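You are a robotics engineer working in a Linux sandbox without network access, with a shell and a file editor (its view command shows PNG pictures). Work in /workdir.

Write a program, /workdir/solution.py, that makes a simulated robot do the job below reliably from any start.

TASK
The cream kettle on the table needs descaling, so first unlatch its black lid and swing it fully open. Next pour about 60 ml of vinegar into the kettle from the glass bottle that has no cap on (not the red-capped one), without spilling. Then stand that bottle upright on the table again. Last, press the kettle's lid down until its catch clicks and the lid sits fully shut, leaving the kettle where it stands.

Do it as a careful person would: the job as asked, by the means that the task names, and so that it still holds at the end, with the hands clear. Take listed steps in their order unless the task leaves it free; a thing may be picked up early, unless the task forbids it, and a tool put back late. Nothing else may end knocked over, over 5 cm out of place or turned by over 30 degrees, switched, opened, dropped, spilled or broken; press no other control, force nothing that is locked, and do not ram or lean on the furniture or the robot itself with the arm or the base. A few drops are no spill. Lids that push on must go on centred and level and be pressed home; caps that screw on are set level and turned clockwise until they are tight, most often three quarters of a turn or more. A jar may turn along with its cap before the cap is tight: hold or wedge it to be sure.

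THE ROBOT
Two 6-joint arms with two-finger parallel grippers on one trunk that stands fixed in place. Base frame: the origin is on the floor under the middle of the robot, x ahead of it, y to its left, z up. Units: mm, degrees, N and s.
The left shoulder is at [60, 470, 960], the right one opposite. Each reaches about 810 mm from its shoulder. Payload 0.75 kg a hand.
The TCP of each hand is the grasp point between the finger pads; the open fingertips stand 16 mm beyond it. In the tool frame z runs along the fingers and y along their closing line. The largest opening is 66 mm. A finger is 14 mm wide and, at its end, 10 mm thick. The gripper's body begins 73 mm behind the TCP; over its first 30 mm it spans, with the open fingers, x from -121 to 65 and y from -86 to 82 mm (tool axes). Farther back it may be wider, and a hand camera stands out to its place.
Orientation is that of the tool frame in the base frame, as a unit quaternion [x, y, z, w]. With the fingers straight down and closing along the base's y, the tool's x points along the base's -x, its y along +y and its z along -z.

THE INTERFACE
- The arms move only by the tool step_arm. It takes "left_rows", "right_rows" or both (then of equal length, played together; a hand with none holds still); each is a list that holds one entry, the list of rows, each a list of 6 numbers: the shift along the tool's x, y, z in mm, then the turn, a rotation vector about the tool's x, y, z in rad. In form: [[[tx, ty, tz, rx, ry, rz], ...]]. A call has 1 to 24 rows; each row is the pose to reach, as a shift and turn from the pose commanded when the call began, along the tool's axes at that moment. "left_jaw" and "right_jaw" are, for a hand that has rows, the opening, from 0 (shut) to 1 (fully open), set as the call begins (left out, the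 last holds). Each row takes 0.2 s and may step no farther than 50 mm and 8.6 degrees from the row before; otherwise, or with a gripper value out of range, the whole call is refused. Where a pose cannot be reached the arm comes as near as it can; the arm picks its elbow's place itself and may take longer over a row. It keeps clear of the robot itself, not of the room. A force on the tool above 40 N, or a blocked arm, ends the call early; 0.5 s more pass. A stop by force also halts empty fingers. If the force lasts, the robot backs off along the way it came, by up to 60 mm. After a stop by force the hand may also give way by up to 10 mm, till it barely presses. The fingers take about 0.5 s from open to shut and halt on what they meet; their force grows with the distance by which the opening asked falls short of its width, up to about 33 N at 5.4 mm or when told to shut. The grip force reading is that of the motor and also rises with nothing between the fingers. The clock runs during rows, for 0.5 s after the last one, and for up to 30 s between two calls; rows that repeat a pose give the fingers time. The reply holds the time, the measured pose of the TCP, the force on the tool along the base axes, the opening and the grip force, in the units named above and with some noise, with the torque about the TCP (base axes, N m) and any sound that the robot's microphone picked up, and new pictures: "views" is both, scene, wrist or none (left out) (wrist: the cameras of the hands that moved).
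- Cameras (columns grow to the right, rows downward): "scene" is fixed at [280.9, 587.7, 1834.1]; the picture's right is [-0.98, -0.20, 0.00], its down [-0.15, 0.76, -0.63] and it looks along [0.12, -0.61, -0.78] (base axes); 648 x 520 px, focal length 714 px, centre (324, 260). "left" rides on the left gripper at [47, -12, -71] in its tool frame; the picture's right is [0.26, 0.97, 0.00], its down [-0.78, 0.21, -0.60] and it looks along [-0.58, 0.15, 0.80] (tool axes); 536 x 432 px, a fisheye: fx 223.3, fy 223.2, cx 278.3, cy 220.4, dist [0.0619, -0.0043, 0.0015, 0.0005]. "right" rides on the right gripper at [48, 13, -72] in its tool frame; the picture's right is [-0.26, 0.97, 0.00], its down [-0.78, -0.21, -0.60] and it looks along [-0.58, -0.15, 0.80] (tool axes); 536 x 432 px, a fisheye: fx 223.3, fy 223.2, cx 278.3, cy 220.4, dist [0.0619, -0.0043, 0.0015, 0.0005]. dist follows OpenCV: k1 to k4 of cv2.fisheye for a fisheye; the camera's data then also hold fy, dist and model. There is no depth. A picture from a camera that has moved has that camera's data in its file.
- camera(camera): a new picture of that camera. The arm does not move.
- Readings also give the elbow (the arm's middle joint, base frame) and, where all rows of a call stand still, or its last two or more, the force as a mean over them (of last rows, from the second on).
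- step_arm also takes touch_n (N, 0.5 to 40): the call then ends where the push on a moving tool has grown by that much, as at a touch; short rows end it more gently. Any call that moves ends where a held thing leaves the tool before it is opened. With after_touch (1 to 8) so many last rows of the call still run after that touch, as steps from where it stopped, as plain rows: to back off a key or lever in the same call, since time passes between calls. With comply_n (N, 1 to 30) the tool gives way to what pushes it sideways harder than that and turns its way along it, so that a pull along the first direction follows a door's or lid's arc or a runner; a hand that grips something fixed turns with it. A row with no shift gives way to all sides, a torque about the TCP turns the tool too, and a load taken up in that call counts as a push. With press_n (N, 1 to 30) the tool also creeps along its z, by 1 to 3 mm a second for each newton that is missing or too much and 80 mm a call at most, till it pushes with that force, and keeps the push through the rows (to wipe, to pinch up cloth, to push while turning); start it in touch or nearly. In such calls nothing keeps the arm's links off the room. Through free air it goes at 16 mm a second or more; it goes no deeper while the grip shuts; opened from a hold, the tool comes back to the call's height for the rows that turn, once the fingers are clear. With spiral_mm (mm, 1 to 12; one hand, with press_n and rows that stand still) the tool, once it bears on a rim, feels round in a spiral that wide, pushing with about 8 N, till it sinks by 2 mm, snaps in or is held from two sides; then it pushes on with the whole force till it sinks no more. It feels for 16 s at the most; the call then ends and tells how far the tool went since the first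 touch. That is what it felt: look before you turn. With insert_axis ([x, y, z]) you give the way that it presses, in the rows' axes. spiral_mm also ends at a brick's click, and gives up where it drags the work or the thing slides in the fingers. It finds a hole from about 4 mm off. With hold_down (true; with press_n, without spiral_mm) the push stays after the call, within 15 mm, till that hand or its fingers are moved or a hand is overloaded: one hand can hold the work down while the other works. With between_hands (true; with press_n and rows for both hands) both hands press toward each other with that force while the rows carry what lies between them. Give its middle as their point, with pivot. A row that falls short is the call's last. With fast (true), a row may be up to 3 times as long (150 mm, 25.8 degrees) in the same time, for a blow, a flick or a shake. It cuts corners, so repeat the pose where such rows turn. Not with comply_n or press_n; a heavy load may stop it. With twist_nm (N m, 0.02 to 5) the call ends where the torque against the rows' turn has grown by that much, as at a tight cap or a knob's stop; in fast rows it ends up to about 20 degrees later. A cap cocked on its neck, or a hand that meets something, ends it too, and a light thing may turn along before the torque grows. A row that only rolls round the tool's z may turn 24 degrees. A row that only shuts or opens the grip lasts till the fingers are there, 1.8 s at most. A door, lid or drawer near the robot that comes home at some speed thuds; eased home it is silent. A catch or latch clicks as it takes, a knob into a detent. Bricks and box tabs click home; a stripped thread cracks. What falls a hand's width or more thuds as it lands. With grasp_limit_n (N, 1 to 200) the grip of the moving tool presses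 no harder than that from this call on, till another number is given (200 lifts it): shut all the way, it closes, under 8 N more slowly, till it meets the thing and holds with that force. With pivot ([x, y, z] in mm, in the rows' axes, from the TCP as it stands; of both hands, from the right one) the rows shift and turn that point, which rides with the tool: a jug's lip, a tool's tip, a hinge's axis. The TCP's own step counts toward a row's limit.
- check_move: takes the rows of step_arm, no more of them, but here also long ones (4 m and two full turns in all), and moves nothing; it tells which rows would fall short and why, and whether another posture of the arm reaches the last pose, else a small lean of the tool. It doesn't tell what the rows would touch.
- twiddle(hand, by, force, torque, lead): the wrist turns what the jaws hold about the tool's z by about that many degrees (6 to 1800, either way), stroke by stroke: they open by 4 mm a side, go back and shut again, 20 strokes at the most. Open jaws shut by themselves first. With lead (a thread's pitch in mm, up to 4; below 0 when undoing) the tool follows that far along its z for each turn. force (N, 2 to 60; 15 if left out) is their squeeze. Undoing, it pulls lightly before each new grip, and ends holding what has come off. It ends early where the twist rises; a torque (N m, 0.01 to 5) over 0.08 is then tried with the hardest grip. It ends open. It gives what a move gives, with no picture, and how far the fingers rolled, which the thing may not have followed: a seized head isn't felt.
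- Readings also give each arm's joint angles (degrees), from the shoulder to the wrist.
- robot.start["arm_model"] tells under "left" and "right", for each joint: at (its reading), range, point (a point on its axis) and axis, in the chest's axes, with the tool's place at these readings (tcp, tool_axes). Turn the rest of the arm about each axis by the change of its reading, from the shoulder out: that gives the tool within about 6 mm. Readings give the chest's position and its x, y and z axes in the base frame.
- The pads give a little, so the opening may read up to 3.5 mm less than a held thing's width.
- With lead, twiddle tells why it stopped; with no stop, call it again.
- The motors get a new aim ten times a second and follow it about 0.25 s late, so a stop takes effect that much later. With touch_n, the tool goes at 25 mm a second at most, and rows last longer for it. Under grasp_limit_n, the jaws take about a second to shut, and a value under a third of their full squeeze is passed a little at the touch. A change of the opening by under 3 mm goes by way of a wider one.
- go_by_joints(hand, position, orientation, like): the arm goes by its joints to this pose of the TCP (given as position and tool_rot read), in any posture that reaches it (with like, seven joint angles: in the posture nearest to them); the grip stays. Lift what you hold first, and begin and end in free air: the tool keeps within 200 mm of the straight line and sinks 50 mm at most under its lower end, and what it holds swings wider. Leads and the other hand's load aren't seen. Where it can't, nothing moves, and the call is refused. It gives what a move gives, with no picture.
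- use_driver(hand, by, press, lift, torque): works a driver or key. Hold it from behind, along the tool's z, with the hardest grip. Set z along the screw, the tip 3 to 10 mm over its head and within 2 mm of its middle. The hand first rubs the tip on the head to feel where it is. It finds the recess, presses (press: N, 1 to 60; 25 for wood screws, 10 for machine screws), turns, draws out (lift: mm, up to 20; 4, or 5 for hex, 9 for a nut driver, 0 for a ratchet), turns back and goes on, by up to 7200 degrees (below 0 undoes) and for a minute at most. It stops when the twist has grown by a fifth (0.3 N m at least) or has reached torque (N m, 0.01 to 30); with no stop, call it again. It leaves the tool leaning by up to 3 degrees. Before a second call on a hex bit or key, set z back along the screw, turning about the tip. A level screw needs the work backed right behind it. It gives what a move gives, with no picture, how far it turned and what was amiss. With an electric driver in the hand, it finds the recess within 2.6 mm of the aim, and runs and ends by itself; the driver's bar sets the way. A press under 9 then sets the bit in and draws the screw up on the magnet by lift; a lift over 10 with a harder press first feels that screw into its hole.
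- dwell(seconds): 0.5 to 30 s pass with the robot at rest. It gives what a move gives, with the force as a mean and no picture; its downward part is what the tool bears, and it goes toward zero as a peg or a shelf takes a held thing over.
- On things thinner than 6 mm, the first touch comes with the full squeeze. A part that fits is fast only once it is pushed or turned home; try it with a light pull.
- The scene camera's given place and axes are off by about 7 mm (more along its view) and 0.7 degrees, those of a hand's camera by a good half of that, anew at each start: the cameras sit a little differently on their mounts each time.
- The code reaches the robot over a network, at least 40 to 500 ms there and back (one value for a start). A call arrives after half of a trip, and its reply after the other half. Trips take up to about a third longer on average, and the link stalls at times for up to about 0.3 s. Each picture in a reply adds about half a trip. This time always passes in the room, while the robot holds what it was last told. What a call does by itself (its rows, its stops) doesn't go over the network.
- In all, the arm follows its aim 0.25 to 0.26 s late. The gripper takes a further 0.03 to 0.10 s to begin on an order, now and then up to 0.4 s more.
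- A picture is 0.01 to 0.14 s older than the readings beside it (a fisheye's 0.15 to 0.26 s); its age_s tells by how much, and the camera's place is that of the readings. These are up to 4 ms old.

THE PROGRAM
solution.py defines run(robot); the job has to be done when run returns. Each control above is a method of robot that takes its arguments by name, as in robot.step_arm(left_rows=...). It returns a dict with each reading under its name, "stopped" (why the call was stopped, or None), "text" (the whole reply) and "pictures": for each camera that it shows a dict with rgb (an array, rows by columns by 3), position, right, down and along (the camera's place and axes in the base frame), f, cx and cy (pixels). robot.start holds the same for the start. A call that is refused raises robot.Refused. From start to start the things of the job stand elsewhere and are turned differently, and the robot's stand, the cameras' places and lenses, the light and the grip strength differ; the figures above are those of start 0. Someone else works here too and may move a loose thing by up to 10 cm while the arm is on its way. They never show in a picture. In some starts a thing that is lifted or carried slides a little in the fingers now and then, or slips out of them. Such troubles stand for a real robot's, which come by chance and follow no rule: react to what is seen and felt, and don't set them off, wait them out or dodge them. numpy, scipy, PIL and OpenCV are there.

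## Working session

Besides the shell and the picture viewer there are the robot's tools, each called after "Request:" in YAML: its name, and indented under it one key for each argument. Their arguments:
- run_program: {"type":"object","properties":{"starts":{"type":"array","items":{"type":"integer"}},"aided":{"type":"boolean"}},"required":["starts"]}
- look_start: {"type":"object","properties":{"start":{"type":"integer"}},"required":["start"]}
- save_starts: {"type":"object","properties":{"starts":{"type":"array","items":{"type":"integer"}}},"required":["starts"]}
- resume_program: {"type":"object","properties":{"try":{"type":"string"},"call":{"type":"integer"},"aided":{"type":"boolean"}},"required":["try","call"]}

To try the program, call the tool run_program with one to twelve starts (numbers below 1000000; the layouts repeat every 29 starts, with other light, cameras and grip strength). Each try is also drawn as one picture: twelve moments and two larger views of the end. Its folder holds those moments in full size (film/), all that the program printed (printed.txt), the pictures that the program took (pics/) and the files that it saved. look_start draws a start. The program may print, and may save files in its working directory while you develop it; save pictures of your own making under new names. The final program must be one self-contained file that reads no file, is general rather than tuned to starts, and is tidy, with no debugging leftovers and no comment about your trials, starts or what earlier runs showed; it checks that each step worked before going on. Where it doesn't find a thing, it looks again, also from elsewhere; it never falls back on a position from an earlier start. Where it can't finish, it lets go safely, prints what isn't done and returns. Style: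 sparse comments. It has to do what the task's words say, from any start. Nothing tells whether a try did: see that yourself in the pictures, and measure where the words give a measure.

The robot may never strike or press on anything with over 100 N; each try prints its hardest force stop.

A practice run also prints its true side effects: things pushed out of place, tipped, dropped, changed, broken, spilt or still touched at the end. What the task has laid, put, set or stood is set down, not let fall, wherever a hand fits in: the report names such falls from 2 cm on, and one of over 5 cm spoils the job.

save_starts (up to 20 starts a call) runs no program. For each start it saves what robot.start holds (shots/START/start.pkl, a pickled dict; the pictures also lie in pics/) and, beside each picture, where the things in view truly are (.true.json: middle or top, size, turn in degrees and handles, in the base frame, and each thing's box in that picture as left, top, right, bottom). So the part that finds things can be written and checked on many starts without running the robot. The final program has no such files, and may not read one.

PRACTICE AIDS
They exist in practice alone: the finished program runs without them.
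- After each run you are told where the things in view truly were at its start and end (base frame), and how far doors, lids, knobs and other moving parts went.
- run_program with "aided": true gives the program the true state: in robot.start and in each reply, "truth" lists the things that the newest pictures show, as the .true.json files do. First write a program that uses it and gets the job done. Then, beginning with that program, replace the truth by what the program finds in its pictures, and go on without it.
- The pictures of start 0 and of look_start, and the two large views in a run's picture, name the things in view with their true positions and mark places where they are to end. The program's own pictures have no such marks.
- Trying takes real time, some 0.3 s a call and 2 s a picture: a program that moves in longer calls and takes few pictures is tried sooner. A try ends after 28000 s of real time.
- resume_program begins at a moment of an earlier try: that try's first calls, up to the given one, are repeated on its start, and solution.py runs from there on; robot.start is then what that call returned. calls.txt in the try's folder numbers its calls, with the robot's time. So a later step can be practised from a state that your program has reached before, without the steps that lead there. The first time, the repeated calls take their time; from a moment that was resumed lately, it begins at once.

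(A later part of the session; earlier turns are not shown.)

Request:
run_program:
  starts: [1,10,4,5]
  aided: true

```text
start 1: the program ran to its end; ended at 592 s after 247 calls; force stops 0; side effects: none; picture: runs/015_start1/film.png
truly, at the start (base frame, mm): kettle lid middle [381.0, 168.0, 1019.0], turned to -0.0 degrees (shut 0.0, open 82.0); vinegar bottle middle [422.0, -151.0, 911.0], turned 135.0 degrees; kettle middle [374.0, 140.0, 918.0], turned -103.0 degrees; work table top [680.0, 200.0, 820.0], turned -90.0 degrees; lid middle [400.0, -300.0, 828.0], turned -90.0 degrees; kettle switch middle [274.0, 139.0, 842.0], turned to -0.0 degrees (shut 0.0, open 14.0)
truly, at the end (base frame, mm): kettle lid middle [383.0, 157.0, 1019.0], turned to -0.0 degrees (shut 0.0, open 82.0); vinegar bottle middle [425.0, -151.0, 911.0], turned 135.0 degrees; kettle middle [374.0, 131.0, 918.0], turned -108.0 degrees; work table top [680.0, 200.0, 820.0], turned -90.0 degrees; lid middle [400.0, -300.0, 828.0], turned -90.0 degrees; kettle switch middle [275.0, 137.0, 842.0], turned to 0.0 degrees (shut 0.0, open 14.0)
truly, parts that move: kettle lid turns from 0 (shut) to 82 (open) degrees: -0 at the start, -0 to 82 on the way, -0 at the end; kettle switch turns from 0 (shut) to 14 (open) degrees: -0 at the start, -0 to -0 on the way, 0 at the end; right table drawer slides from 0 (shut) to 320 (open) mm: 0 at the start, 0 to 0 on the way, 0 at the end
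[ 372.7  152.8 1077.3] err [-1.4 -2.1 -2.2] q [-66.   2. 101.  59.  67. 112.] trim [ 0.2 -0.9  0.   0.7 -0.2 -1.2] F [  6.7 -20.4  -0.5] open 22.6
#227 560s run left 3 at [ 373.9  158.4 1073.2] err [-1.7 -0.7 -0.1] q [-64.  -1. 104.  57.  62. 109.] trim [ 0.3 -0.8 -0.1  0.6 -0.1 -1. ] F [  6.2 -20.7  -0.1] open 22.6
#228 560s FIT track Kettle merit 0.40 share 0.60 support 22 x [ 1.1  3.1 -1.2 -0.4  0.1 -0.4  0.   0.  -0.   2.5] setting 14.7 lid 17.6 [370.0, 130.0, 919.0] -111.0 1 [425.0, -151.0, 911.0] 0
#229 563s run left 3 at [ 376.5  164.5 1067.2] err [-1.3 -1.6  1.4] q [-62.  -3. 107.  55.  57. 105.] trim [ 0.5 -0.7 -0.2  0.3 -0.  -0.4] F [  7.7 -20.4  -0.5] open 22.6
#230 564s run left 3 at [ 378.2  167.7 1060.1] err [-0.7 -1.4  1.3] q [-60.  -4. 110.  52.  52. 105.] trim [ 0.6 -0.7 -0.1  0.5 -0.1 -0.6] F [  6.8 -20.7   0.6] open 22.6
#231 565s press 1 [ 377.8  167.1 1058.3] [  6.8 -20.2   0.4]
#232 566s press 2 [ 378.   167.5 1057.6] [  8.2 -20.    0.3]
#233 567s press 3 [ 378.   168.  1057.3] [  6.9 -18.7   2. ]
#234 568s press 4 [ 377.8  167.4 1056. ] [  7.  -19.2   2. ]
#235 569s press 5 [ 378.2  167.4 1055.4] [  7.3 -18.8   4.2]
#236 570s press 6 [ 378.   167.2 1054.8] [  6.7 -17.4   4.5]
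#237 571s press 7 [ 378.6  168.8 1052.5] [  5.  -15.7   4.1]
#238 572s press 8 [ 378.7  169.3 1051.5] [  6.5 -14.1   5.3]
#239 573s HEARD ['heard: click']
#239 573s press 9 [ 379.4  170.1 1050.2] [  6.6 -13.    5.9]
#240 574s press 10 [ 379.8  169.6 1049.6] [  6.2 -15.3   8.3]
#242 577s HEARD ['heard: click']
#243 579s run left 3 at [ 354.8  182.  1089.2] err [2.7 5.4 4.5] q [-63. -10. 110.  52.  57. 104.] trim [ 0.3 -0.5 -0.1  0.3 -0.3 -0.3] F [ 4.4 -4.3 -5.9] open 48.1
#244 580s run left 3 at [ 328.8  188.1 1114.7] err [1.5 2.9 4.1] q [-67. -14. 109.  51.  64. 104.] trim [ 0.2 -0.3  0.   0.2 -0.4 -0.2] F [ 3.4 -0.9 -8.4] open 48.1
#245 580s FIT after Kettle merit 0.45 share 0.56 support 64 x [ 2.6  5.4 -5.8 -0.4 -1.   3.3  0.   0.   0.  -0.2] setting -0.2 lid -0.0 [374.0, 131.0, 918.0] -108.0 0 [425.0, -151.0, 911.0] 0
#245 580s STEP leave
#247 591s run left 24 at [ 268.3  233.2 1228.1] err [-1.6  3.3  5.2] q [-49.   1.  55.   0. 124. -49.] trim [ 0.2  0.1  0.1  0.  -0.5 -0.1] F [ -8.5   7.7 -12.3] open 48.1
Done; poured about 57 ml.
#248 591s FIT final Bottle merit 0.61 share 0.61 support 69 x [-0.   0.2  0.9  0.   0.1 -0.2 -0.3  0.1  0.  -0.9] setting 55.1 lid -0.0 [374.0, 131.0, 918.0] -108.0 0 [425.0, -151.0, 911.0] 0
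#248 591s FINAL scene level 55.1 0.61

start 10: the program ran to its end; ended at 553 s after 216 calls; force stops 0; side effects: none; picture: runs/015_start10/film.png
truly, at the start (base frame, mm): kettle lid middle [359.0, 25.0, 1019.0], turned to -0.0 degrees (shut 0.0, open 82.0); vinegar bottle middle [434.0, -323.0, 911.0], turned -67.0 degrees; kettle middle [373.0, 1.0, 918.0], turned -58.0 degrees; lid middle [350.0, -350.0, 828.0], turned -90.0 degrees
truly, at the end (base frame, mm): kettle lid middle [357.0, 24.0, 1019.0], turned to -0.0 degrees (shut 0.0, open 82.0); vinegar bottle middle [432.0, -323.0, 911.0], turned -67.0 degrees; kettle middle [373.0, 1.0, 918.0], turned -55.0 degrees; lid middle [350.0, -350.0, 828.0], turned -90.0 degrees
truly, parts that move: kettle lid turns from 0 (shut) to 82 (open) degrees: -0 at the start, -0 to 82 on the way, -0 at the end; kettle switch turns from 0 (shut) to 14 (open) degrees: -0 at the start, -0 to -0 on the way, 0 at the end; right table drawer slides from 0 (shut) to 320 (open) mm: 0 at the start, 0 to 0 on the way, 0 at the end
.  73. 139.] trim [ 0.3  0.   0.1  0.8  0.3 -0.2] F [-12.2 -13.3  -9.7] open 22.8
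#200 520s run right 3 at [ 361.2   17.8 1075. ] err [ 0.3  0.1 -0.8] q [ 47.  29.  56.  37.  75. 143.] trim [ 0.3 -0.1  0.3  0.8  0.1 -0.2] F [ -7.9 -12.8  -6.7] open 22.8
#201 520s FIT track Kettle merit 0.41 share 0.65 support 20 x [-0.   0.6 -0.9  0.2  0.3 -0.4 -0.   0.  -0.  -0.2] setting 23.3 lid 23.6 [376.0, 0.0, 918.0] -56.0 0 [432.0, -323.0, 911.0] 0
#202 523s run right 3 at [ 357.9   22.6 1069. ] err [ 0.9 -0.1 -1. ] q [ 49.  30.  52.  30.  77. 148.] trim [ 0.3 -0.2  0.5  1.1  0.  -0.3] F [-11.9 -18.6  -9.8] open 22.8
#203 524s run right 3 at [ 355.    26.2 1064. ] err [ 0.8 -0.4 -0.2] q [ 51.  33.  47.  24.  81. 150.] trim [ 0.4 -0.3  0.7  1.1 -0.2 -0.2] F [-11.8 -20.7 -11.5] open 22.8
#204 524s FIT track Kettle merit 0.45 share 0.65 support 22 x [-0.1  0.2 -0.5  0.1 -0.1  0.1 -0.   0.  -0.   0.1] setting 11.7 lid 12.2 [376.0, 0.0, 918.0] -56.0 0 [432.0, -323.0, 911.0] 0
#205 528s run right 3 at [ 351.4   29.9 1057.5] err [-0.1 -0.5 -0.2] q [ 54.  35.  43.  18.  84. 153.] trim [ 0.4 -0.2  0.5  0.9 -0.1 -0. ] F [-11.4 -20.5 -11.7] open 22.8
#206 530s HEARD ['heard: click']
#206 530s run right 3 at [ 348.5   32.9 1050.3] err [-0.8 -0.4 -0.7] q [ 56.  38.  37.  11.  88. 155.] trim [ 0.4 -0.1  0.2  1.   0.1  0.1] F [-11.8 -23.  -13.1] open 22.8
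#207 531s press 1 [ 348.6   33.2 1050.1] [16.3 16.5 17.6]
#208 532s press 2 [ 348.6   33.2 1050.1] [14.  14.5 18. ]
#209 533s press 3 [ 348.5   33.1 1050. ] [14.9 16.1 19.6]
#212 539s run right 3 at [ 336.4   24.5 1086. ] err [-7.7  2.6  1. ] q [ 57.  38.  30.  12.  95. 155.] trim [ 0.1  0.   0.1  0.8 -0.1  0.1] F [-16.1 -21.7 -13.3] open 47.9
#213 541s run right 3 at [ 333.5   14.4 1118.2] err [-3.4  2.4 -0.5] q [ 56.  35.  29.  13.  97. 155.] trim [-0.1 -0.3  0.6  0.6 -0.4  0. ] F [-2.5 -1.6 -8.4] open 47.9
#214 541s FIT after Kettle merit 0.51 share 0.62 support 34 x [ 1.   2.2 -0.9 -0.2  0.   0.4 -0.  -0.   0.   0.5] setting 0.5 lid -0.0 [373.0, 1.0, 918.0] -55.0 0 [432.0, -323.0, 911.0] 0
#214 541s STEP leave
#216 552s run right 25 at [ 297.8 -469.  1158. ] err [-2.9  1.2 -0.3] q [ -0. -20.  91.   1. 109.   0.] trim [ 0.  -0.   0.4  0.3 -0.5  0.1] F [10.6  1.9  7.4] open 47.9
Done; poured about 92 ml.
#217 552s FIT final Bottle merit 0.64 share 0.64 support 72 x [ 0.1  0.7  3.1 -0.  -0.   0.1  0.7  0.7  0.  -0.7] setting 55.3 lid -0.0 [373.0, 1.0, 918.0] -55.0 0 [432.0, -323.0, 911.0] 0
#217 552s FINAL scene level 55.3 0.64

start 4: the program ran to its end; ended at 634 s after 295 calls; force stops 0; side effects: none; picture: runs/015_start4/film.png
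truly, at the start (base frame, mm): kettle lid middle [395.0, 22.0, 1019.0], turned to -0.0 degrees (shut 0.0, open 82.0); vinegar bottle middle [366.0, -197.0, 911.0], turned 70.0 degrees; kettle middle [404.0, 49.0, 918.0], turned 72.0 degrees; work table top [630.0, 150.0, 820.0], turned -90.0 degrees; lid middle [350.0, -350.0, 828.0], turned -90.0 degrees
truly, at the end (base frame, mm): kettle lid middle [362.0, 14.0, 1019.0], turned to -0.0 degrees (shut 0.0, open 82.0); vinegar bottle middle [370.0, -196.0, 911.0], turned 63.0 degrees; kettle middle [375.0, 39.0, 918.0], turned 63.0 degrees; work table top [630.0, 150.0, 820.0], turned -90.0 degrees; lid middle [350.0, -350.0, 828.0], turned -90.0 degrees
truly, parts that move: kettle lid turns from 0 (shut) to 82 (open) degrees: -0 at the start, -0 to 82 on the way, -0 at the end; kettle switch turns from 0 (shut) to 14 (open) degrees: -0 at the start, -0 to -0 on the way, 0 at the end
 1.9] q [ -43.   31.   41.  -34.   92. -159.] trim [-0.6 -0.   0.4 -1.4 -0.6 -0.1] F [-18.3  23.7 -15. ] open 22.4
#275 602s run left 3 at [ 371.6   15.7 1105.6] err [ 1.4  1.6 -0.1] q [ -46.   34.   36.  -28.   95. -161.] trim [-0.7 -0.2  0.8 -1.5 -0.9 -0.1] F [-18.   26.4 -15.2] open 22.4
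#276 602s FIT track Kettle merit 0.26 share 0.35 support 15 x [-1.6 -4.3 -4.8  0.9 -0.2 -0.1 -0.  -0.  -0.  -0.6] setting 11.6 lid 32.2 [386.0, 32.0, 925.0] 57.0 4 [370.0, -196.0, 911.0] 0
#277 605s run left 3 at [ 364.5    4.8 1099.6] err [ 1.8 -0.1  1.4] q [ -49.   38.   28.  -23.   99. -164.] trim [-0.8 -0.5  1.5 -1.4 -1.2  0. ] F [-16.3  26.5 -14.6] open 22.7
#278 606s run left 3 at [ 359.    -0.1 1087.3] err [-0.7 -1.2 -4.9] q [ -52.   37.   31.  -17.   97. -164.] trim [-0.7 -0.4  0.8 -1.5 -0.7  0.1] F [ 24.7 -22.2  13. ] open 22.8
#279 607s press 1 [ 357.4    0.7 1087.6] [ -5.3  13.2 -13.7]
#280 608s press 2 [ 357.9    0.6 1085.8] [ 22.1 -21.4  14.3]
#281 609s press 3 [ 358.1    0.8 1082.2] [ 22.7 -21.7  14.4]
#282 610s press 4 [ 357.5    0.9 1080. ] [ 23.6 -21.2  13.2]
#283 611s press 5 [ 358.     0.8 1076.8] [ 22.1 -21.6  13.5]
#284 612s press 6 [ 357.5    1.1 1073.2] [ 21.1 -17.2  11.3]
#285 613s press 7 [ 357.4    1.1 1070.4] [ 21.5 -20.5  12.9]
#286 614s press 8 [ 357.2    1.  1067.2] [ 21.  -19.3  12.1]
#287 615s press 9 [ 357.     1.5 1064.3] [ 21.7 -19.7  12.2]
#288 616s HEARD ['heard: click']
#288 616s press 10 [ 356.8    0.9 1062.1] [ 19.5 -19.6  12.5]
#290 619s HEARD ['heard: click']
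#291 620s run left 3 at [ 340.6    3.8 1138.7] err [-11.   -6.6   3. ] q [ -52.   34.   28.  -19.   99. -165.] trim [-0.1 -0.7  1.5 -1.2 -1.3  0.3] F [ -1.8   2.6 -10. ] open 48.2
#292 622s run left 3 at [ 338.4   14.6 1169. ] err [-4.2 -4.7 -1. ] q [ -51.   30.   30.  -20.   98. -164.] trim [ 0.1 -0.8  1.4 -1.  -1.   0.3] F [ 11.1 -14.9   8.8] open 48.2
#293 622s FIT after Kettle merit 0.19 share 0.24 support 14 x [ 5.7 -1.7 -0.2  0.5  1.4  1.1 -0.   0.   0.  -1.7] setting -1.7 lid -0.0 [375.0, 39.0, 918.0] 63.0 0 [370.0, -196.0, 911.0] 0
#293 622s STEP leave
#295 633s run left 26 at [ 298.6  468.  1155.1] err [-2.  -1.8 -2.5] q [  0. -20.  92.  -1. 108.   0.] trim [-0.1 -0.4  0.9 -0.5 -0.7  0.1] F [11.7 -1.9  7.8] open 48.2
Done; poured about 93 ml.
#296 633s FIT final Bottle merit 0.60 share 0.60 support 68 x [ 0.3  1.   2.6 -0.  -0.1  0.1 -0.1 -1.  -0.  -1.4] setting 54.6 lid -0.0 [375.0, 39.0, 918.0] 63.0 0 [370.0, -196.0, 911.0] 0
#296 633s FINAL scene level 54.6 0.6

start 5: the program ran to its end; ended at 470 s after 179 calls; force stops 0; side effects: none; picture: runs/015_start5/film.png
truly, at the start (base frame, mm): kettle lid middle [383.0, 123.0, 1019.0], turned to -0.0 degrees (shut 0.0, open 82.0); vinegar bottle middle [352.0, -111.0, 911.0], turned -8.0 degrees; kettle middle [367.0, 100.0, 918.0], turned -123.0 degrees; work table top [630.0, 250.0, 820.0], turned -90.0 degrees; kettle switch middle [273.0, 133.0, 842.0], turned to -0.0 degrees (shut 0.0, open 14.0); lid middle [350.0, -250.0, 828.0], turned -90.0 degrees
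truly, at the end (base frame, mm): kettle lid middle [384.0, 121.0, 1019.0], turned to -0.0 degrees (shut 0.0, open 82.0); vinegar bottle middle [352.0, -113.0, 911.0], turned -19.0 degrees; kettle middle [370.0, 97.0, 918.0], turned -120.0 degrees; work table top [630.0, 250.0, 820.0], turned -90.0 degrees; kettle switch middle [274.0, 123.0, 842.0], turned to 0.0 degrees (shut 0.0, open 14.0); lid middle [350.0, -250.0, 828.0], turned -90.0 degrees
truly, parts that move: kettle lid turns from 0 (shut) to 82 (open) degrees: -0 at the start, -0 to 82 on the way, -0 at the end; kettle switch turns from 0 (shut) to 14 (open) degrees: -0 at the start, -0 to -0 on the way, 0 at the end; right table drawer slides from 0 (shut) to 320 (open) mm: 0 at the start, 0 to 0 on the way, 0 at the end
.] trim [ 0.5 -0.1 -0.   0.1 -0.2 -0.1] F [  2.5 -16.1   0.2] open 22.9
#163 436s run left 3 at [ 373.5  125.2 1069.9] err [-0.  -0.3 -0. ] q [-68.   7.  98.  62.  68. 112.] trim [ 0.5 -0.  -0.   0.1 -0.1 -0.2] F [  5.7 -18.6  -0.2] open 22.9
#164 436s FIT track Kettle merit 0.36 share 0.54 support 26 x [-0.4  0.1  0.1  0.1 -0.1  0.6  0.  -0.   0.  -0.2] setting 23.4 lid 24.1 [370.0, 96.0, 918.0] -120.0 0 [352.0, -113.0, 911.0] 0
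#165 439s run left 3 at [ 376.   129.4 1063.8] err [ 0.1 -0.3 -0.7] q [-66.   5. 100.  59.  64. 110.] trim [ 0.5 -0.  -0.1  0.   0.  -0.1] F [  7.1 -19.5   0.5] open 22.9
#166 441s run left 3 at [ 378.   133.4 1057.9] err [ 0.1 -0.  -0.3] q [-64.   3. 101.  55.  59. 108.] trim [ 0.4 -0.  -0.1  0.1  0.1 -0. ] F [  6.9 -19.3   0.5] open 22.9
#167 441s FIT track Kettle merit 0.39 share 0.54 support 35 x [-3.5 -0.5  0.2 -0.5  2.9 -0.7  0.  -0.   0.  -0.3] setting 11.4 lid 11.7 [370.0, 96.0, 918.0] -120.0 0 [352.0, -113.0, 911.0] 0
#168 444s run left 3 at [ 379.6  135.5 1054. ] err [-1.5  0.1 -0.1] q [-62.   3. 100.  47.  58. 112.] trim [ 0.5  0.  -0.1  0.2 -0.  -0. ] F [  4.4 -15.9   1. ] open 22.9
#169 446s run left 3 at [ 381.3  138.  1047.4] err [-0.6 -0.1  0.3] q [-60.   1. 102.  43.  53. 111.] trim [ 0.6  0.1 -0.2  0.1  0.   0.1] F [  5.2 -15.3   2.1] open 22.9
#170 447s press 1 [ 381.4  138.4 1046.5] [  5.4 -15.3   3.1]
#171 448s HEARD ['heard: click']
#171 448s press 2 [ 381.8  138.5 1045.3] [  6.  -15.5   3.7]
#172 449s press 3 [ 381.9  138.5 1045.2] [  2.5 -13.    6.8]
#175 455s run left 3 at [ 359.9  148.3 1069.7] err [ 3.5  5.4 -0.4] q [-62.  -3. 103.  42.  57. 110.] trim [ 0.2  0.3 -0.4  0.1  0.1  0.2] F [ 6.6 -9.1 -2.6] open 47.8
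#176 456s run left 3 at [ 337.6  153.9 1093.4] err [ 2.2  1.8 -1. ] q [-65.  -6. 102.  42.  62. 111.] trim [ 0.   0.3 -0.7 -0.2  0.3  0.2] F [ 2.8 -1.7 -9. ] open 47.8
#177 456s FIT after Kettle merit 0.40 share 0.51 support 54 x [ 7.2  1.3 -0.1  1.4 -2.8  1.  -0.   0.  -0.  -0.2] setting -0.2 lid -0.0 [370.0, 97.0, 918.0] -120.0 0 [352.0, -113.0, 911.0] 0
#177 456s STEP leave
#179 469s run left 25 at [ 279.3  214.9 1227.6] err [-1.8 -1.1  4.5] q [-49.   6.  48.  -0. 125. -49.] trim [ 0.2  0.4 -0.3 -0.2  0.4  0.1] F [ -9.    9.8 -14.7] open 47.8
Done; poured about 103 ml.
#180 469s FIT final Bottle merit 0.50 share 0.50 support 57 x [-0.1 -0.2 -1.1 -0.   0.  -0.1  0.2 -0.5 -0.  -0.2] setting 55.8 lid -0.0 [370.0, 97.0, 918.0] -120.0 0 [352.0, -113.0, 911.0] 0
#180 469s FINAL scene level 55.8 0.5
```

```bash
cd /workdir; ls; cat work/keep.sh; work/keep.sh; ls data; wc -l src/*.py work/dev.py
```

```text
__pycache__
data
pics
runs
shots
solution.py
src
src_old
start0
work
#!/bin/bash
# keep a copy of each run's pictures outside runs/
mkdir -p /workdir/data; for d in /workdir/runs/*/; do n=$(basename $d); if [ -d $d/pics ] && [ ! -d /workdir/data/$n ]; then mkdir /workdir/data/$n; cp $d/pics/*.png /workdir/data/$n/; fi; done
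012_start1
012_start10
012_start2
012_start3
013_start1
013_start3
015_start1
015_start10
015_start4
015_start5
  175 src/a_geom.py
  247 src/b_vision.py
  157 src/c_shapes.py
   55 src/d_find.py
  105 src/e_arm.py
  100 src/f_world.py
  231 src/g_plan.py
  446 src/h_job.py
   57 work/dev.py
 1573 total
```

```bash
cd /workdir; cat src/h_job.py
```

```text
# ---- The job ----

WANTED_ML, ML_PER_MM = 60.0, math.pi * Bottle.bore ** 2 / 1000
ML_PER_DEGREE, BRIM_TILT = 13.0, 81.0
NEAR = np.array([4, 4, 4, 1.5, 1.5, 1.5, 0, 0, 0])


def need(plan, what):
    if not plan:
        raise Trouble('cannot reach ' + what)
    return plan


class Job:
    def __init__(self, robot):
        self.robot, self.arms = robot, {side: Arm(robot, side) for side in SHOULDER}
        self.world = World({side: arm.lens for side, arm in self.arms.items()})
        self.kettle, self.bottle = self.world.kettle, self.world.bottle
        self.located = self.opened = self.gauged = self.shut = self.parked = self.upset = False
        self.standing, self.full, self.poured, self.pours, self.tilt = True, None, 0.0, 0, None
        self.pour_plan = self.gauge_plan = self.aimed = self.busy = self.stood = self.unladen = None
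        self.way_back, self.poor_views = [], []

    def other(self, arm):
        return self.arms['left' if arm.side == 'right' else 'right']

    def others(self, arm):
        return self.world.whole_arm(self.other(arm).side, self.other(arm).q)

    def go(self, arm, q, **options):
        for last_try in (False, True):
            try:
                if options or np.abs(q - arm.q).max() > 2:
                    arm.run(timed(route(self.world, arm.side, arm.q, q, self.others(arm))), **options)
                return
            except Astray:
                if last_try:
                    raise

    def park(self):
        for arm in sorted(self.arms.values(), key=lambda arm: -arm.at[2, 3]):
            if arm.side != self.world.holder:
                self.go(arm, arm.home)

    # Looking

    def scene(self):
        return View(self.robot.camera(camera='scene')['pictures']['scene'])

    def views(self):
        """Pictures of the table, from more and more places."""
        yield self.scene()
        for x, y, z, azimuth, dip in ((300, 330, 1240, 35, 65), (330, 130, 1220, 50, 55), (200, 200, 1220, 10, 55)):
            for arm in self.arms.values():
                sign = 1 if arm.side == 'left' else -1
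                if not self.world.holder or arm.side != self.world.holder and y > 300:
                    self.go(arm, postures(arm.side, pose(tool_axes(-sign * azimuth, dip), [x, sign * y, z]))[0])
                    yield arm.look()
                    self.go(arm, arm.home)
            yield self.scene()

    def locate(self):
        missing = [self.kettle] + [self.bottle] * (not self.world.holder)
        for view in self.views():
            for thing in missing[:]:
                if thing is self.kettle:
                    fit = find_kettle(view, thing.setting)
                    if merit(fit) < SURE or thing.seen[0, 3] < 1000:
                        fit = max(fit, find_kettle(view, OPEN - thing.setting), key=merit)
                else:
                    fit = find_bottle(view, thing.setting)
                show(fit, 'locate')
                if merit(fit) > SURE:
                    thing.place, thing.setting = fit.place, fit.setting0
                    missing.remove(thing)
            if not missing:
                self.located, self.standing = True, not self.world.holder
                return self.park()
        raise Trouble('cannot find the ' + missing[0].shape.name)

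    def unseen(self, arm, what):
        self.poor_views.append(arm.at[:3, 3])
        self.pour_plan = self.gauge_plan = None
        return Trouble('the %s hand cannot see the %s' % (arm.side, what))

    def sight(self, arm, thing):
        """The first look from a new posture. The thing may have been moved since it was last seen."""
        view, is_kettle = arm.look(), thing is self.kettle
        fit = Fit(view, thing.shape, thing.place, thing.setting, HAND_ERROR + [14, 14, 3 * is_kettle, 0]).search()
        show(fit, 'sight')
        if fit.merit < SURE:
            find = find_kettle if is_kettle else find_bottle
            fit = max(fit, find(view, thing.setting, thing.place[:2, 3] + [[-135], [135]]), key=merit)
            show(fit, 'wide')
        if is_kettle:
            other = Fit(view, Kettle, fit.place, OPEN - thing.setting, fit.spread, [*fit.x[:6], 0, 0, 0, 0])
            fit = max(fit, other.refine(), key=merit)
        if fit.merit < LIKELY:
            raise self.unseen(arm, thing.shape.name)
        thing.place, thing.seen = fit.place, view.body @ fit.held
        if abs(fit.setting - thing.setting) > 40:
            thing.setting = OPEN - thing.setting
            raise Trouble('the lid is not as it was left')
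        return fit

    def track(self, arm, thing, slack=1.0, play=0.0, needed=True):
        """Look again at a thing that this hand has just seen."""
        view = arm.look()
        fit = Fit(view, thing.shape, thing.seen, thing.setting, [*NEAR * slack, play]).search()
        show(fit, 'track')
        if fit.merit > LEAST:
            thing.seen, thing.setting = view.body @ fit.held, fit.setting
        elif needed:
            raise Trouble('lost sight of the ' + thing.shape.name)
        return fit

    def close_in(self, arm, thing, target, stops):
        """Approach along the fingers, looking at each stop; target gives the pose so far short of the thing."""
        self.busy = arm
        for back in stops:
            arm.move(target(back), 10 if back < 30 else 20, within=1.5 if back < 30 else 3)
            self.track(arm, thing)
        if gap(arm.at, target(0))[0] > 2:
            arm.move(target(0), 8, within=2)

    def back_off(self, arm, opening, mm):
        arm.grip(opening)
        for step in (35, mm - 35):
            arm.move(leaned(arm.side, arm.at @ shift(0, 0, -step)), 12)
        self.busy = None

    # The lid

    def take_knob(self):
        """Returns the arm, and its pose as a function of the lid's angle."""
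        for _ in range(4):
            cost, (side, how, q) = need(plan_lid(self.world, self.kettle.setting, self.poor_views), 'the knob')
            trace('lid plan', cost, side, how)
            arm, before = self.arms[side], self.kettle.place
            self.go(self.other(arm), self.other(arm).home)
            self.go(arm, q, opening=KNOB_OPENING)
            self.sight(arm, self.kettle)
            plan = plan_lid(self.world, self.kettle.setting, self.poor_views, [(side, how)])
            if plan and plan[0] < cost + 8 and gap(before, self.kettle.place)[0] < 45:
                break
        else:
            raise Trouble('no steady way to the knob')

        def on_knob(lid, back=0.0):
            return at_knob(side, self.kettle.seen, knob_grasp(*how), lid, back)

        self.close_in(arm, self.kettle, lambda back: on_knob(self.kettle.setting, back), (45, 22, 0))
        arm.grip(0)
        if not 17 < arm.opening < 28:
            raise Trouble('missed the knob')
        self.track(arm, self.kettle, needed=False)
        return arm, on_knob

    def swing(self, arm, on_knob, end):
        angles = np.linspace(self.kettle.setting, end, math.ceil(abs(end - self.kettle.setting) / 6.1) + 1)
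        for i, (a, b) in enumerate(zip(angles, angles[1:])):
            arm.glide([on_knob(lid) for lid in np.linspace(a, b, 4)[1:]])
            self.kettle.setting = float(np.clip(self.kettle.setting + b - a, 0, OPEN))
            if arm.opening < 12:
                raise Trouble('the knob slipped')
            if i % 2 and i < len(angles) - 2:
                self.track(arm, self.kettle, play=3, needed=False)
        self.kettle.setting = min(end, OPEN)

    def let_go_of_knob(self, arm):
        """Returns the lid's angle as seen afterwards."""
        self.back_off(arm, KNOB_OPENING, 70)
        view = arm.look()
        fit = max((Fit(view, Kettle, self.kettle.seen, lid, [*NEAR, 4]).search() for lid in (0.0, OPEN)), key=merit)
        show(fit, 'after')
        if fit.merit < LEAST:
            raise Trouble('cannot see the lid')
        self.kettle.setting = fit.setting0
        return fit.setting

    def open_lid(self):
        arm, on_knob = self.take_knob()
        self.swing(arm, on_knob, SWING)
        arm.heard = ''
        if self.let_go_of_knob(arm) < OPEN - 8 or 'click' in arm.heard:
            raise Trouble('the lid did not stay open')
        self.opened = True
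        self.park()

    def shut_lid(self):
        arm, on_knob = self.take_knob()
        arm.heard, was_open = '', self.kettle.setting > 40
        self.swing(arm, on_knob, 0.0)
        rest, deepest = arm.aim, 10 if was_open else 6
        with contextlib.suppress(Overload):
            for depth in range(1, deepest + 1):
                clicked = 'click' in arm.heard
                arm.send([shift(0, 0, -3 * depth) @ rest] * 2)
                trace('press', depth, arm.at[:3, 3].round(1), arm.force)
                if clicked and depth >= 3:
                    break
            arm.send([rest] * 2)
        if self.let_go_of_knob(arm) > 3 or was_open and 'click' not in arm.heard:
            raise Trouble('the catch did not take')
        self.shut = True

    # The bottle

    def take_bottle(self):
        world, bottle = self.world, self.bottle
        for _ in range(4):
            side = 'right' if plan_pick(world, 'right') else 'left'
            arm, before = self.arms[side], bottle.place
            azimuth, q = need(plan_pick(world, side), 'the bottle')[1]
            above = plan_overlook(world, side, azimuth, q, self.others(arm), self.poor_views)
            self.go(arm, need(above, 'a view of the bottle')[1], opening=66)
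            if capped(self.sight(arm, bottle)):
                raise Trouble('that bottle has a cap on')
            if gap(before, bottle.place)[0] < 45:
                break
        azimuth, q = need(plan_pick(world, side), 'the bottle')[1]
        self.go(arm, q)
        self.track(arm, bottle, slack=1.7)
        self.close_in(arm, bottle, lambda back: at_bottle(bottle.seen, azimuth, back), (60, 30, 0))
        arm.grip(0)
        if not 52 < arm.opening < 62:
            raise Trouble('missed the bottle')
        self.track(arm, bottle, needed=False)
        world.load, world.holder = inv(arm.at) @ bottle.seen, side
        self.stood, self.unladen = bottle.seen, (arm.trim.copy(), arm.q)
        self.pour_plan = self.gauge_plan = self.aimed = self.busy = None
        self.standing = False
        arm.trim += [0, -0.6, 0, 0, -0.3, 0]
        arm.move(shift(0, 0, 70) @ arm.at, 8)
        self.slid(arm)

    def slid(self, arm):
        """See whether the bottle has slid in the fingers, and allow for it."""
        if not 50 < arm.opening < 62:
            raise Trouble('the bottle is not in the fingers')
        view, was = arm.look(), self.world.load
        for _ in range(3):
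            fit = Fit(view, Bottle, view.body @ self.world.load, -1, [6, 1, 4, 1, 5, 1, 0, 0, 0, 0]).search()
            mm, deg = gap(*(T @ shift(0, 0, GRIP_HEIGHT) for T in (fit.held, self.world.load)))
            show(fit, 'load')
            trace('slid', round(mm, 1), round(deg, 1))
            if fit.merit < LIKELY or mm < 3.5 and deg < 2:
                break
            self.world.load, self.gauge_plan = fit.held, None
        return self.world.load is not was

    def gauge(self):
        """Hold the bottle upright before the other hand's camera, and read how much has left it."""
        world, arm = self.world, self.arms[self.world.holder]
        watcher = self.other(arm)
        for _ in range(3):
            self.gauge_plan = self.gauge_plan or plan_gauge(world, arm.side, watcher.side, self.poor_views)
            holding, watching = need(self.gauge_plan, 'a view of the vinegar')[1]
            self.go(arm, holding)
            if not self.slid(arm):
                break
        self.go(watcher, watching)
        view, B = watcher.look(), arm.at @ world.load
        view = view.about(B @ shift(0, 0, 90), view.body @ view.mount)
        fit = Fit(view, Bottle, B, -1, [12, 12, 12, 3, 3, 0, 0, 0, 0, 0]).search()
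        level = vinegar_level(fit)
        show(fit, 'gauge', level)
        if fit.merit < SURE or level is None or level > self.bottle.setting + 6:
            raise self.unseen(watcher, 'vinegar')
        self.full, self.bottle.setting, self.gauged = self.full or level, level, True
        self.poured = (self.full - level) * ML_PER_MM
        trace('GAUGED %.1f mm, %.1f ml after tilt' % (level, self.poured), self.tilt)

    def take_aim(self, arm, watcher):
        """The other hand sees the bottle and the kettle together, which tells where the kettle is for this arm."""
        view, K, B = watcher.look(), self.kettle.place, arm.at @ self.world.load
        kettle = Fit(view, Kettle, self.kettle.seen, OPEN, [*NEAR, 0]).search()
        expected = K @ inv(self.aimed) @ B
        view = view.about(expected @ shift(0, 0, 120), K @ inv(kettle.in_camera(kettle.x)))
        bottle = Fit(view, Bottle, expected, -1, [9, 9, 9, 2.5, 2.5, 0, 0, 0, 0, 0]).search()
        show(kettle, 'aim')
        show(bottle, 'aim')
        if min(kettle.merit, bottle.merit) < LIKELY:
            raise self.unseen(watcher, 'bottle over the kettle')
        trace('AIM tilt', round(math.degrees(math.acos(min(1, (inv(K) @ view.body @ bottle.held)[2, 2]))), 1), 'true', true_tilt())
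        return B @ inv(view.body @ bottle.held) @ K

    def get_ready_to_pour(self, arm, watcher):
        """Post the other hand and see that the kettle is where the plan has it."""
        world, kettle = self.world, self.kettle
        for _ in range(4):
            if not self.pour_plan:
                how, qs = need(plan_pour(world, arm.side, arm.q), 'the kettle with the bottle')[1]
                watch = plan_watch(world, arm.side, watcher.side, how, qs, self.poor_views)
                self.pour_plan, self.aimed = (how, qs[0], need(watch, 'a view of the kettle')[1], kettle.place), None
                trace('pour plan', how, qs[0].round(), watch[0])
            how, q, watching, planned = self.pour_plan
            self.go(watcher, watching)
            place, seen = kettle.place, kettle.seen
            self.sight(watcher, kettle)
            if self.aimed is not None and gap(seen, kettle.seen)[0] < 7:
                kettle.place = place
                return how, q
            self.aimed = None
            if gap(planned, kettle.place)[0] < 20:
                return how, q
            self.pour_plan = None
        raise Trouble('the kettle does not stay put')

    def pour(self):
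        """Tip the bottle a little farther than last time, and let it run till it stops."""
        world, arm = self.world, self.arms[self.world.holder]
        watcher = self.other(arm)
        how, q = self.get_ready_to_pour(arm, watcher)
        fresh = self.aimed is None
        if fresh:
            self.aimed, self.tilt = self.kettle.place, BRIM_TILT + self.poured / ML_PER_DEGREE

        def tip(start, end, step):
            tilts = np.linspace(start, end, math.ceil(abs(end - start) / step) + 1)[1:]
            arm.glide([pouring(self.aimed, world.load, how, tilt) for tilt in tilts])
            self.way_back.append(arm.q)

        def aim():
            fresh_now = self.slid(arm) or fresh
            seen = self.take_aim(arm, watcher)
            mm, deg = gap(*(T @ shift(0, 0, 200) for T in (seen, self.aimed)))
            trace('aim moves', round(mm, 1), round(deg, 1))
            if fresh_now or mm > 15:
                self.aimed = seen

        self.go(arm, q)
        aim()
        arm.move(pouring(self.aimed, world.load, how, 0), 10)
        self.way_back = [arm.q]
        tip(0, 30, 5)
        tip(30, 55, 5)
        if fresh:
            aim()
        tip(55, 72, 3)
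        tip(72, 77, 2)
        aim()
        tip(76, 77, 1)
        lacking = WANTED_ML - 1 - self.poured
        self.tilt += min(lacking - 1, max(18, 0.65 * lacking)) / ML_PER_DEGREE
        self.gauged, self.pours = False, self.pours + 1
        tip(77, self.tilt, 0.5)
        trace('POURING', round(self.tilt, 2), 'read', round(math.degrees(math.acos((inv(self.aimed) @ arm.at @ world.load)[2, 2])), 2), 'true', true_tilt())
        self.robot.dwell(seconds=5)
        tip(self.tilt, 74, 2)
        tip(74, 0, 5)
        self.way_back = []

    def stand_bottle(self):
        world, arm = self.world, self.arms[self.world.holder]
        trim, q = self.unladen
        self.park()
        self.slid(arm)
        above = postures(arm.side, shift(0, 0, 60) @ self.stood @ inv(world.load))
        self.go(arm, nearest(need(above, 'the place of the bottle'), q))
        self.slid(arm)
        down = self.stood @ inv(world.load)
        arm.move(shift(0, 0, 14) @ down, 10, within=2)
        arm.move(down, 3)
        for share in (0.5, 1.0):
            arm.trim += share * (trim - arm.trim)
            arm.glide([shift(0, 0, -1.5) @ down], learn=0)
        for depth in (4, 7, 10):
            if arm.at[2, 3] > down[2, 3] + 1:
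                arm.glide([shift(0, 0, -depth) @ down], learn=0)
        trace('set down', (arm.at - down)[:3, 3].round(1), truth('vinegar bottle'))
        self.bottle.seen, self.busy, world.holder = arm.at @ world.load, arm, None
        self.back_off(arm, 66, 90)
        self.track(arm, self.bottle)
        self.standing = True
        self.park()

    # The whole

    def enough(self):
        return self.gauged and self.poured > WANTED_ML - 5

    def recover(self):
        """Right the bottle or let go, and clear the view."""
        world, way, self.way_back = self.world, self.way_back[::-1], []
        self.located, self.aimed = False, None
        if world.holder and self.arms[world.holder].opening < 45:
            self.busy, world.holder = self.arms[world.holder], None
        elif way:
            arm = self.arms[world.holder]
            start = np.abs(np.array(way) - arm.q).max(1).argmin()
            arm.run(timed([arm.q] + way[start + 1:] + way[-1:], 0.6))
        self.kettle.setting = OPEN * (self.kettle.setting > 75)
        if self.busy:
            arm, self.busy = self.busy, None
            self.back_off(arm, 66, 80)
        self.park()
        self.upset = False

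    def leave(self):
        self.park()
        self.parked = True

    def next_step(self):
        if self.upset:
            return self.recover
        if self.shut or self.pours >= 9 and not self.enough():
            return None
        if not self.located:
            return self.locate
        if self.enough():
            return self.stand_bottle if self.world.holder else self.shut_lid
        if self.kettle.setting < 40:
            return self.stand_bottle if self.world.holder else self.open_lid
        if not self.world.holder:
            return self.take_bottle
        return self.pour if self.gauged else self.gauge

    def last_step(self):
        if self.upset:
            return self.recover
        return self.stand_bottle if self.world.holder else None if self.parked else self.leave

    def work(self, choose, patience):
        while patience and choose():
            try:
                trace('STEP', choose().__name__)
                choose()()
            except Trouble as trouble:
                print('Trouble:', trouble)
                self.upset, patience = True, patience - 1

    def undone(self):
        checks = {'opening the lid': self.opened or self.pours, 'pouring (%.0f ml measured)' % self.poured: self.enough(),
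                  'standing the bottle': self.standing, 'shutting the lid': self.shut, 'clearing the hands': self.parked}
        return [what for what, done in checks.items() if not done]


def run(robot):
    job = Job(robot)
    job.work(job.next_step, 8)
    job.work(job.last_step, 4)
    undone = job.undone()
    print('Not done: ' + ', '.join(undone) if undone else 'Done; poured about %.0f ml.' % job.poured)
```

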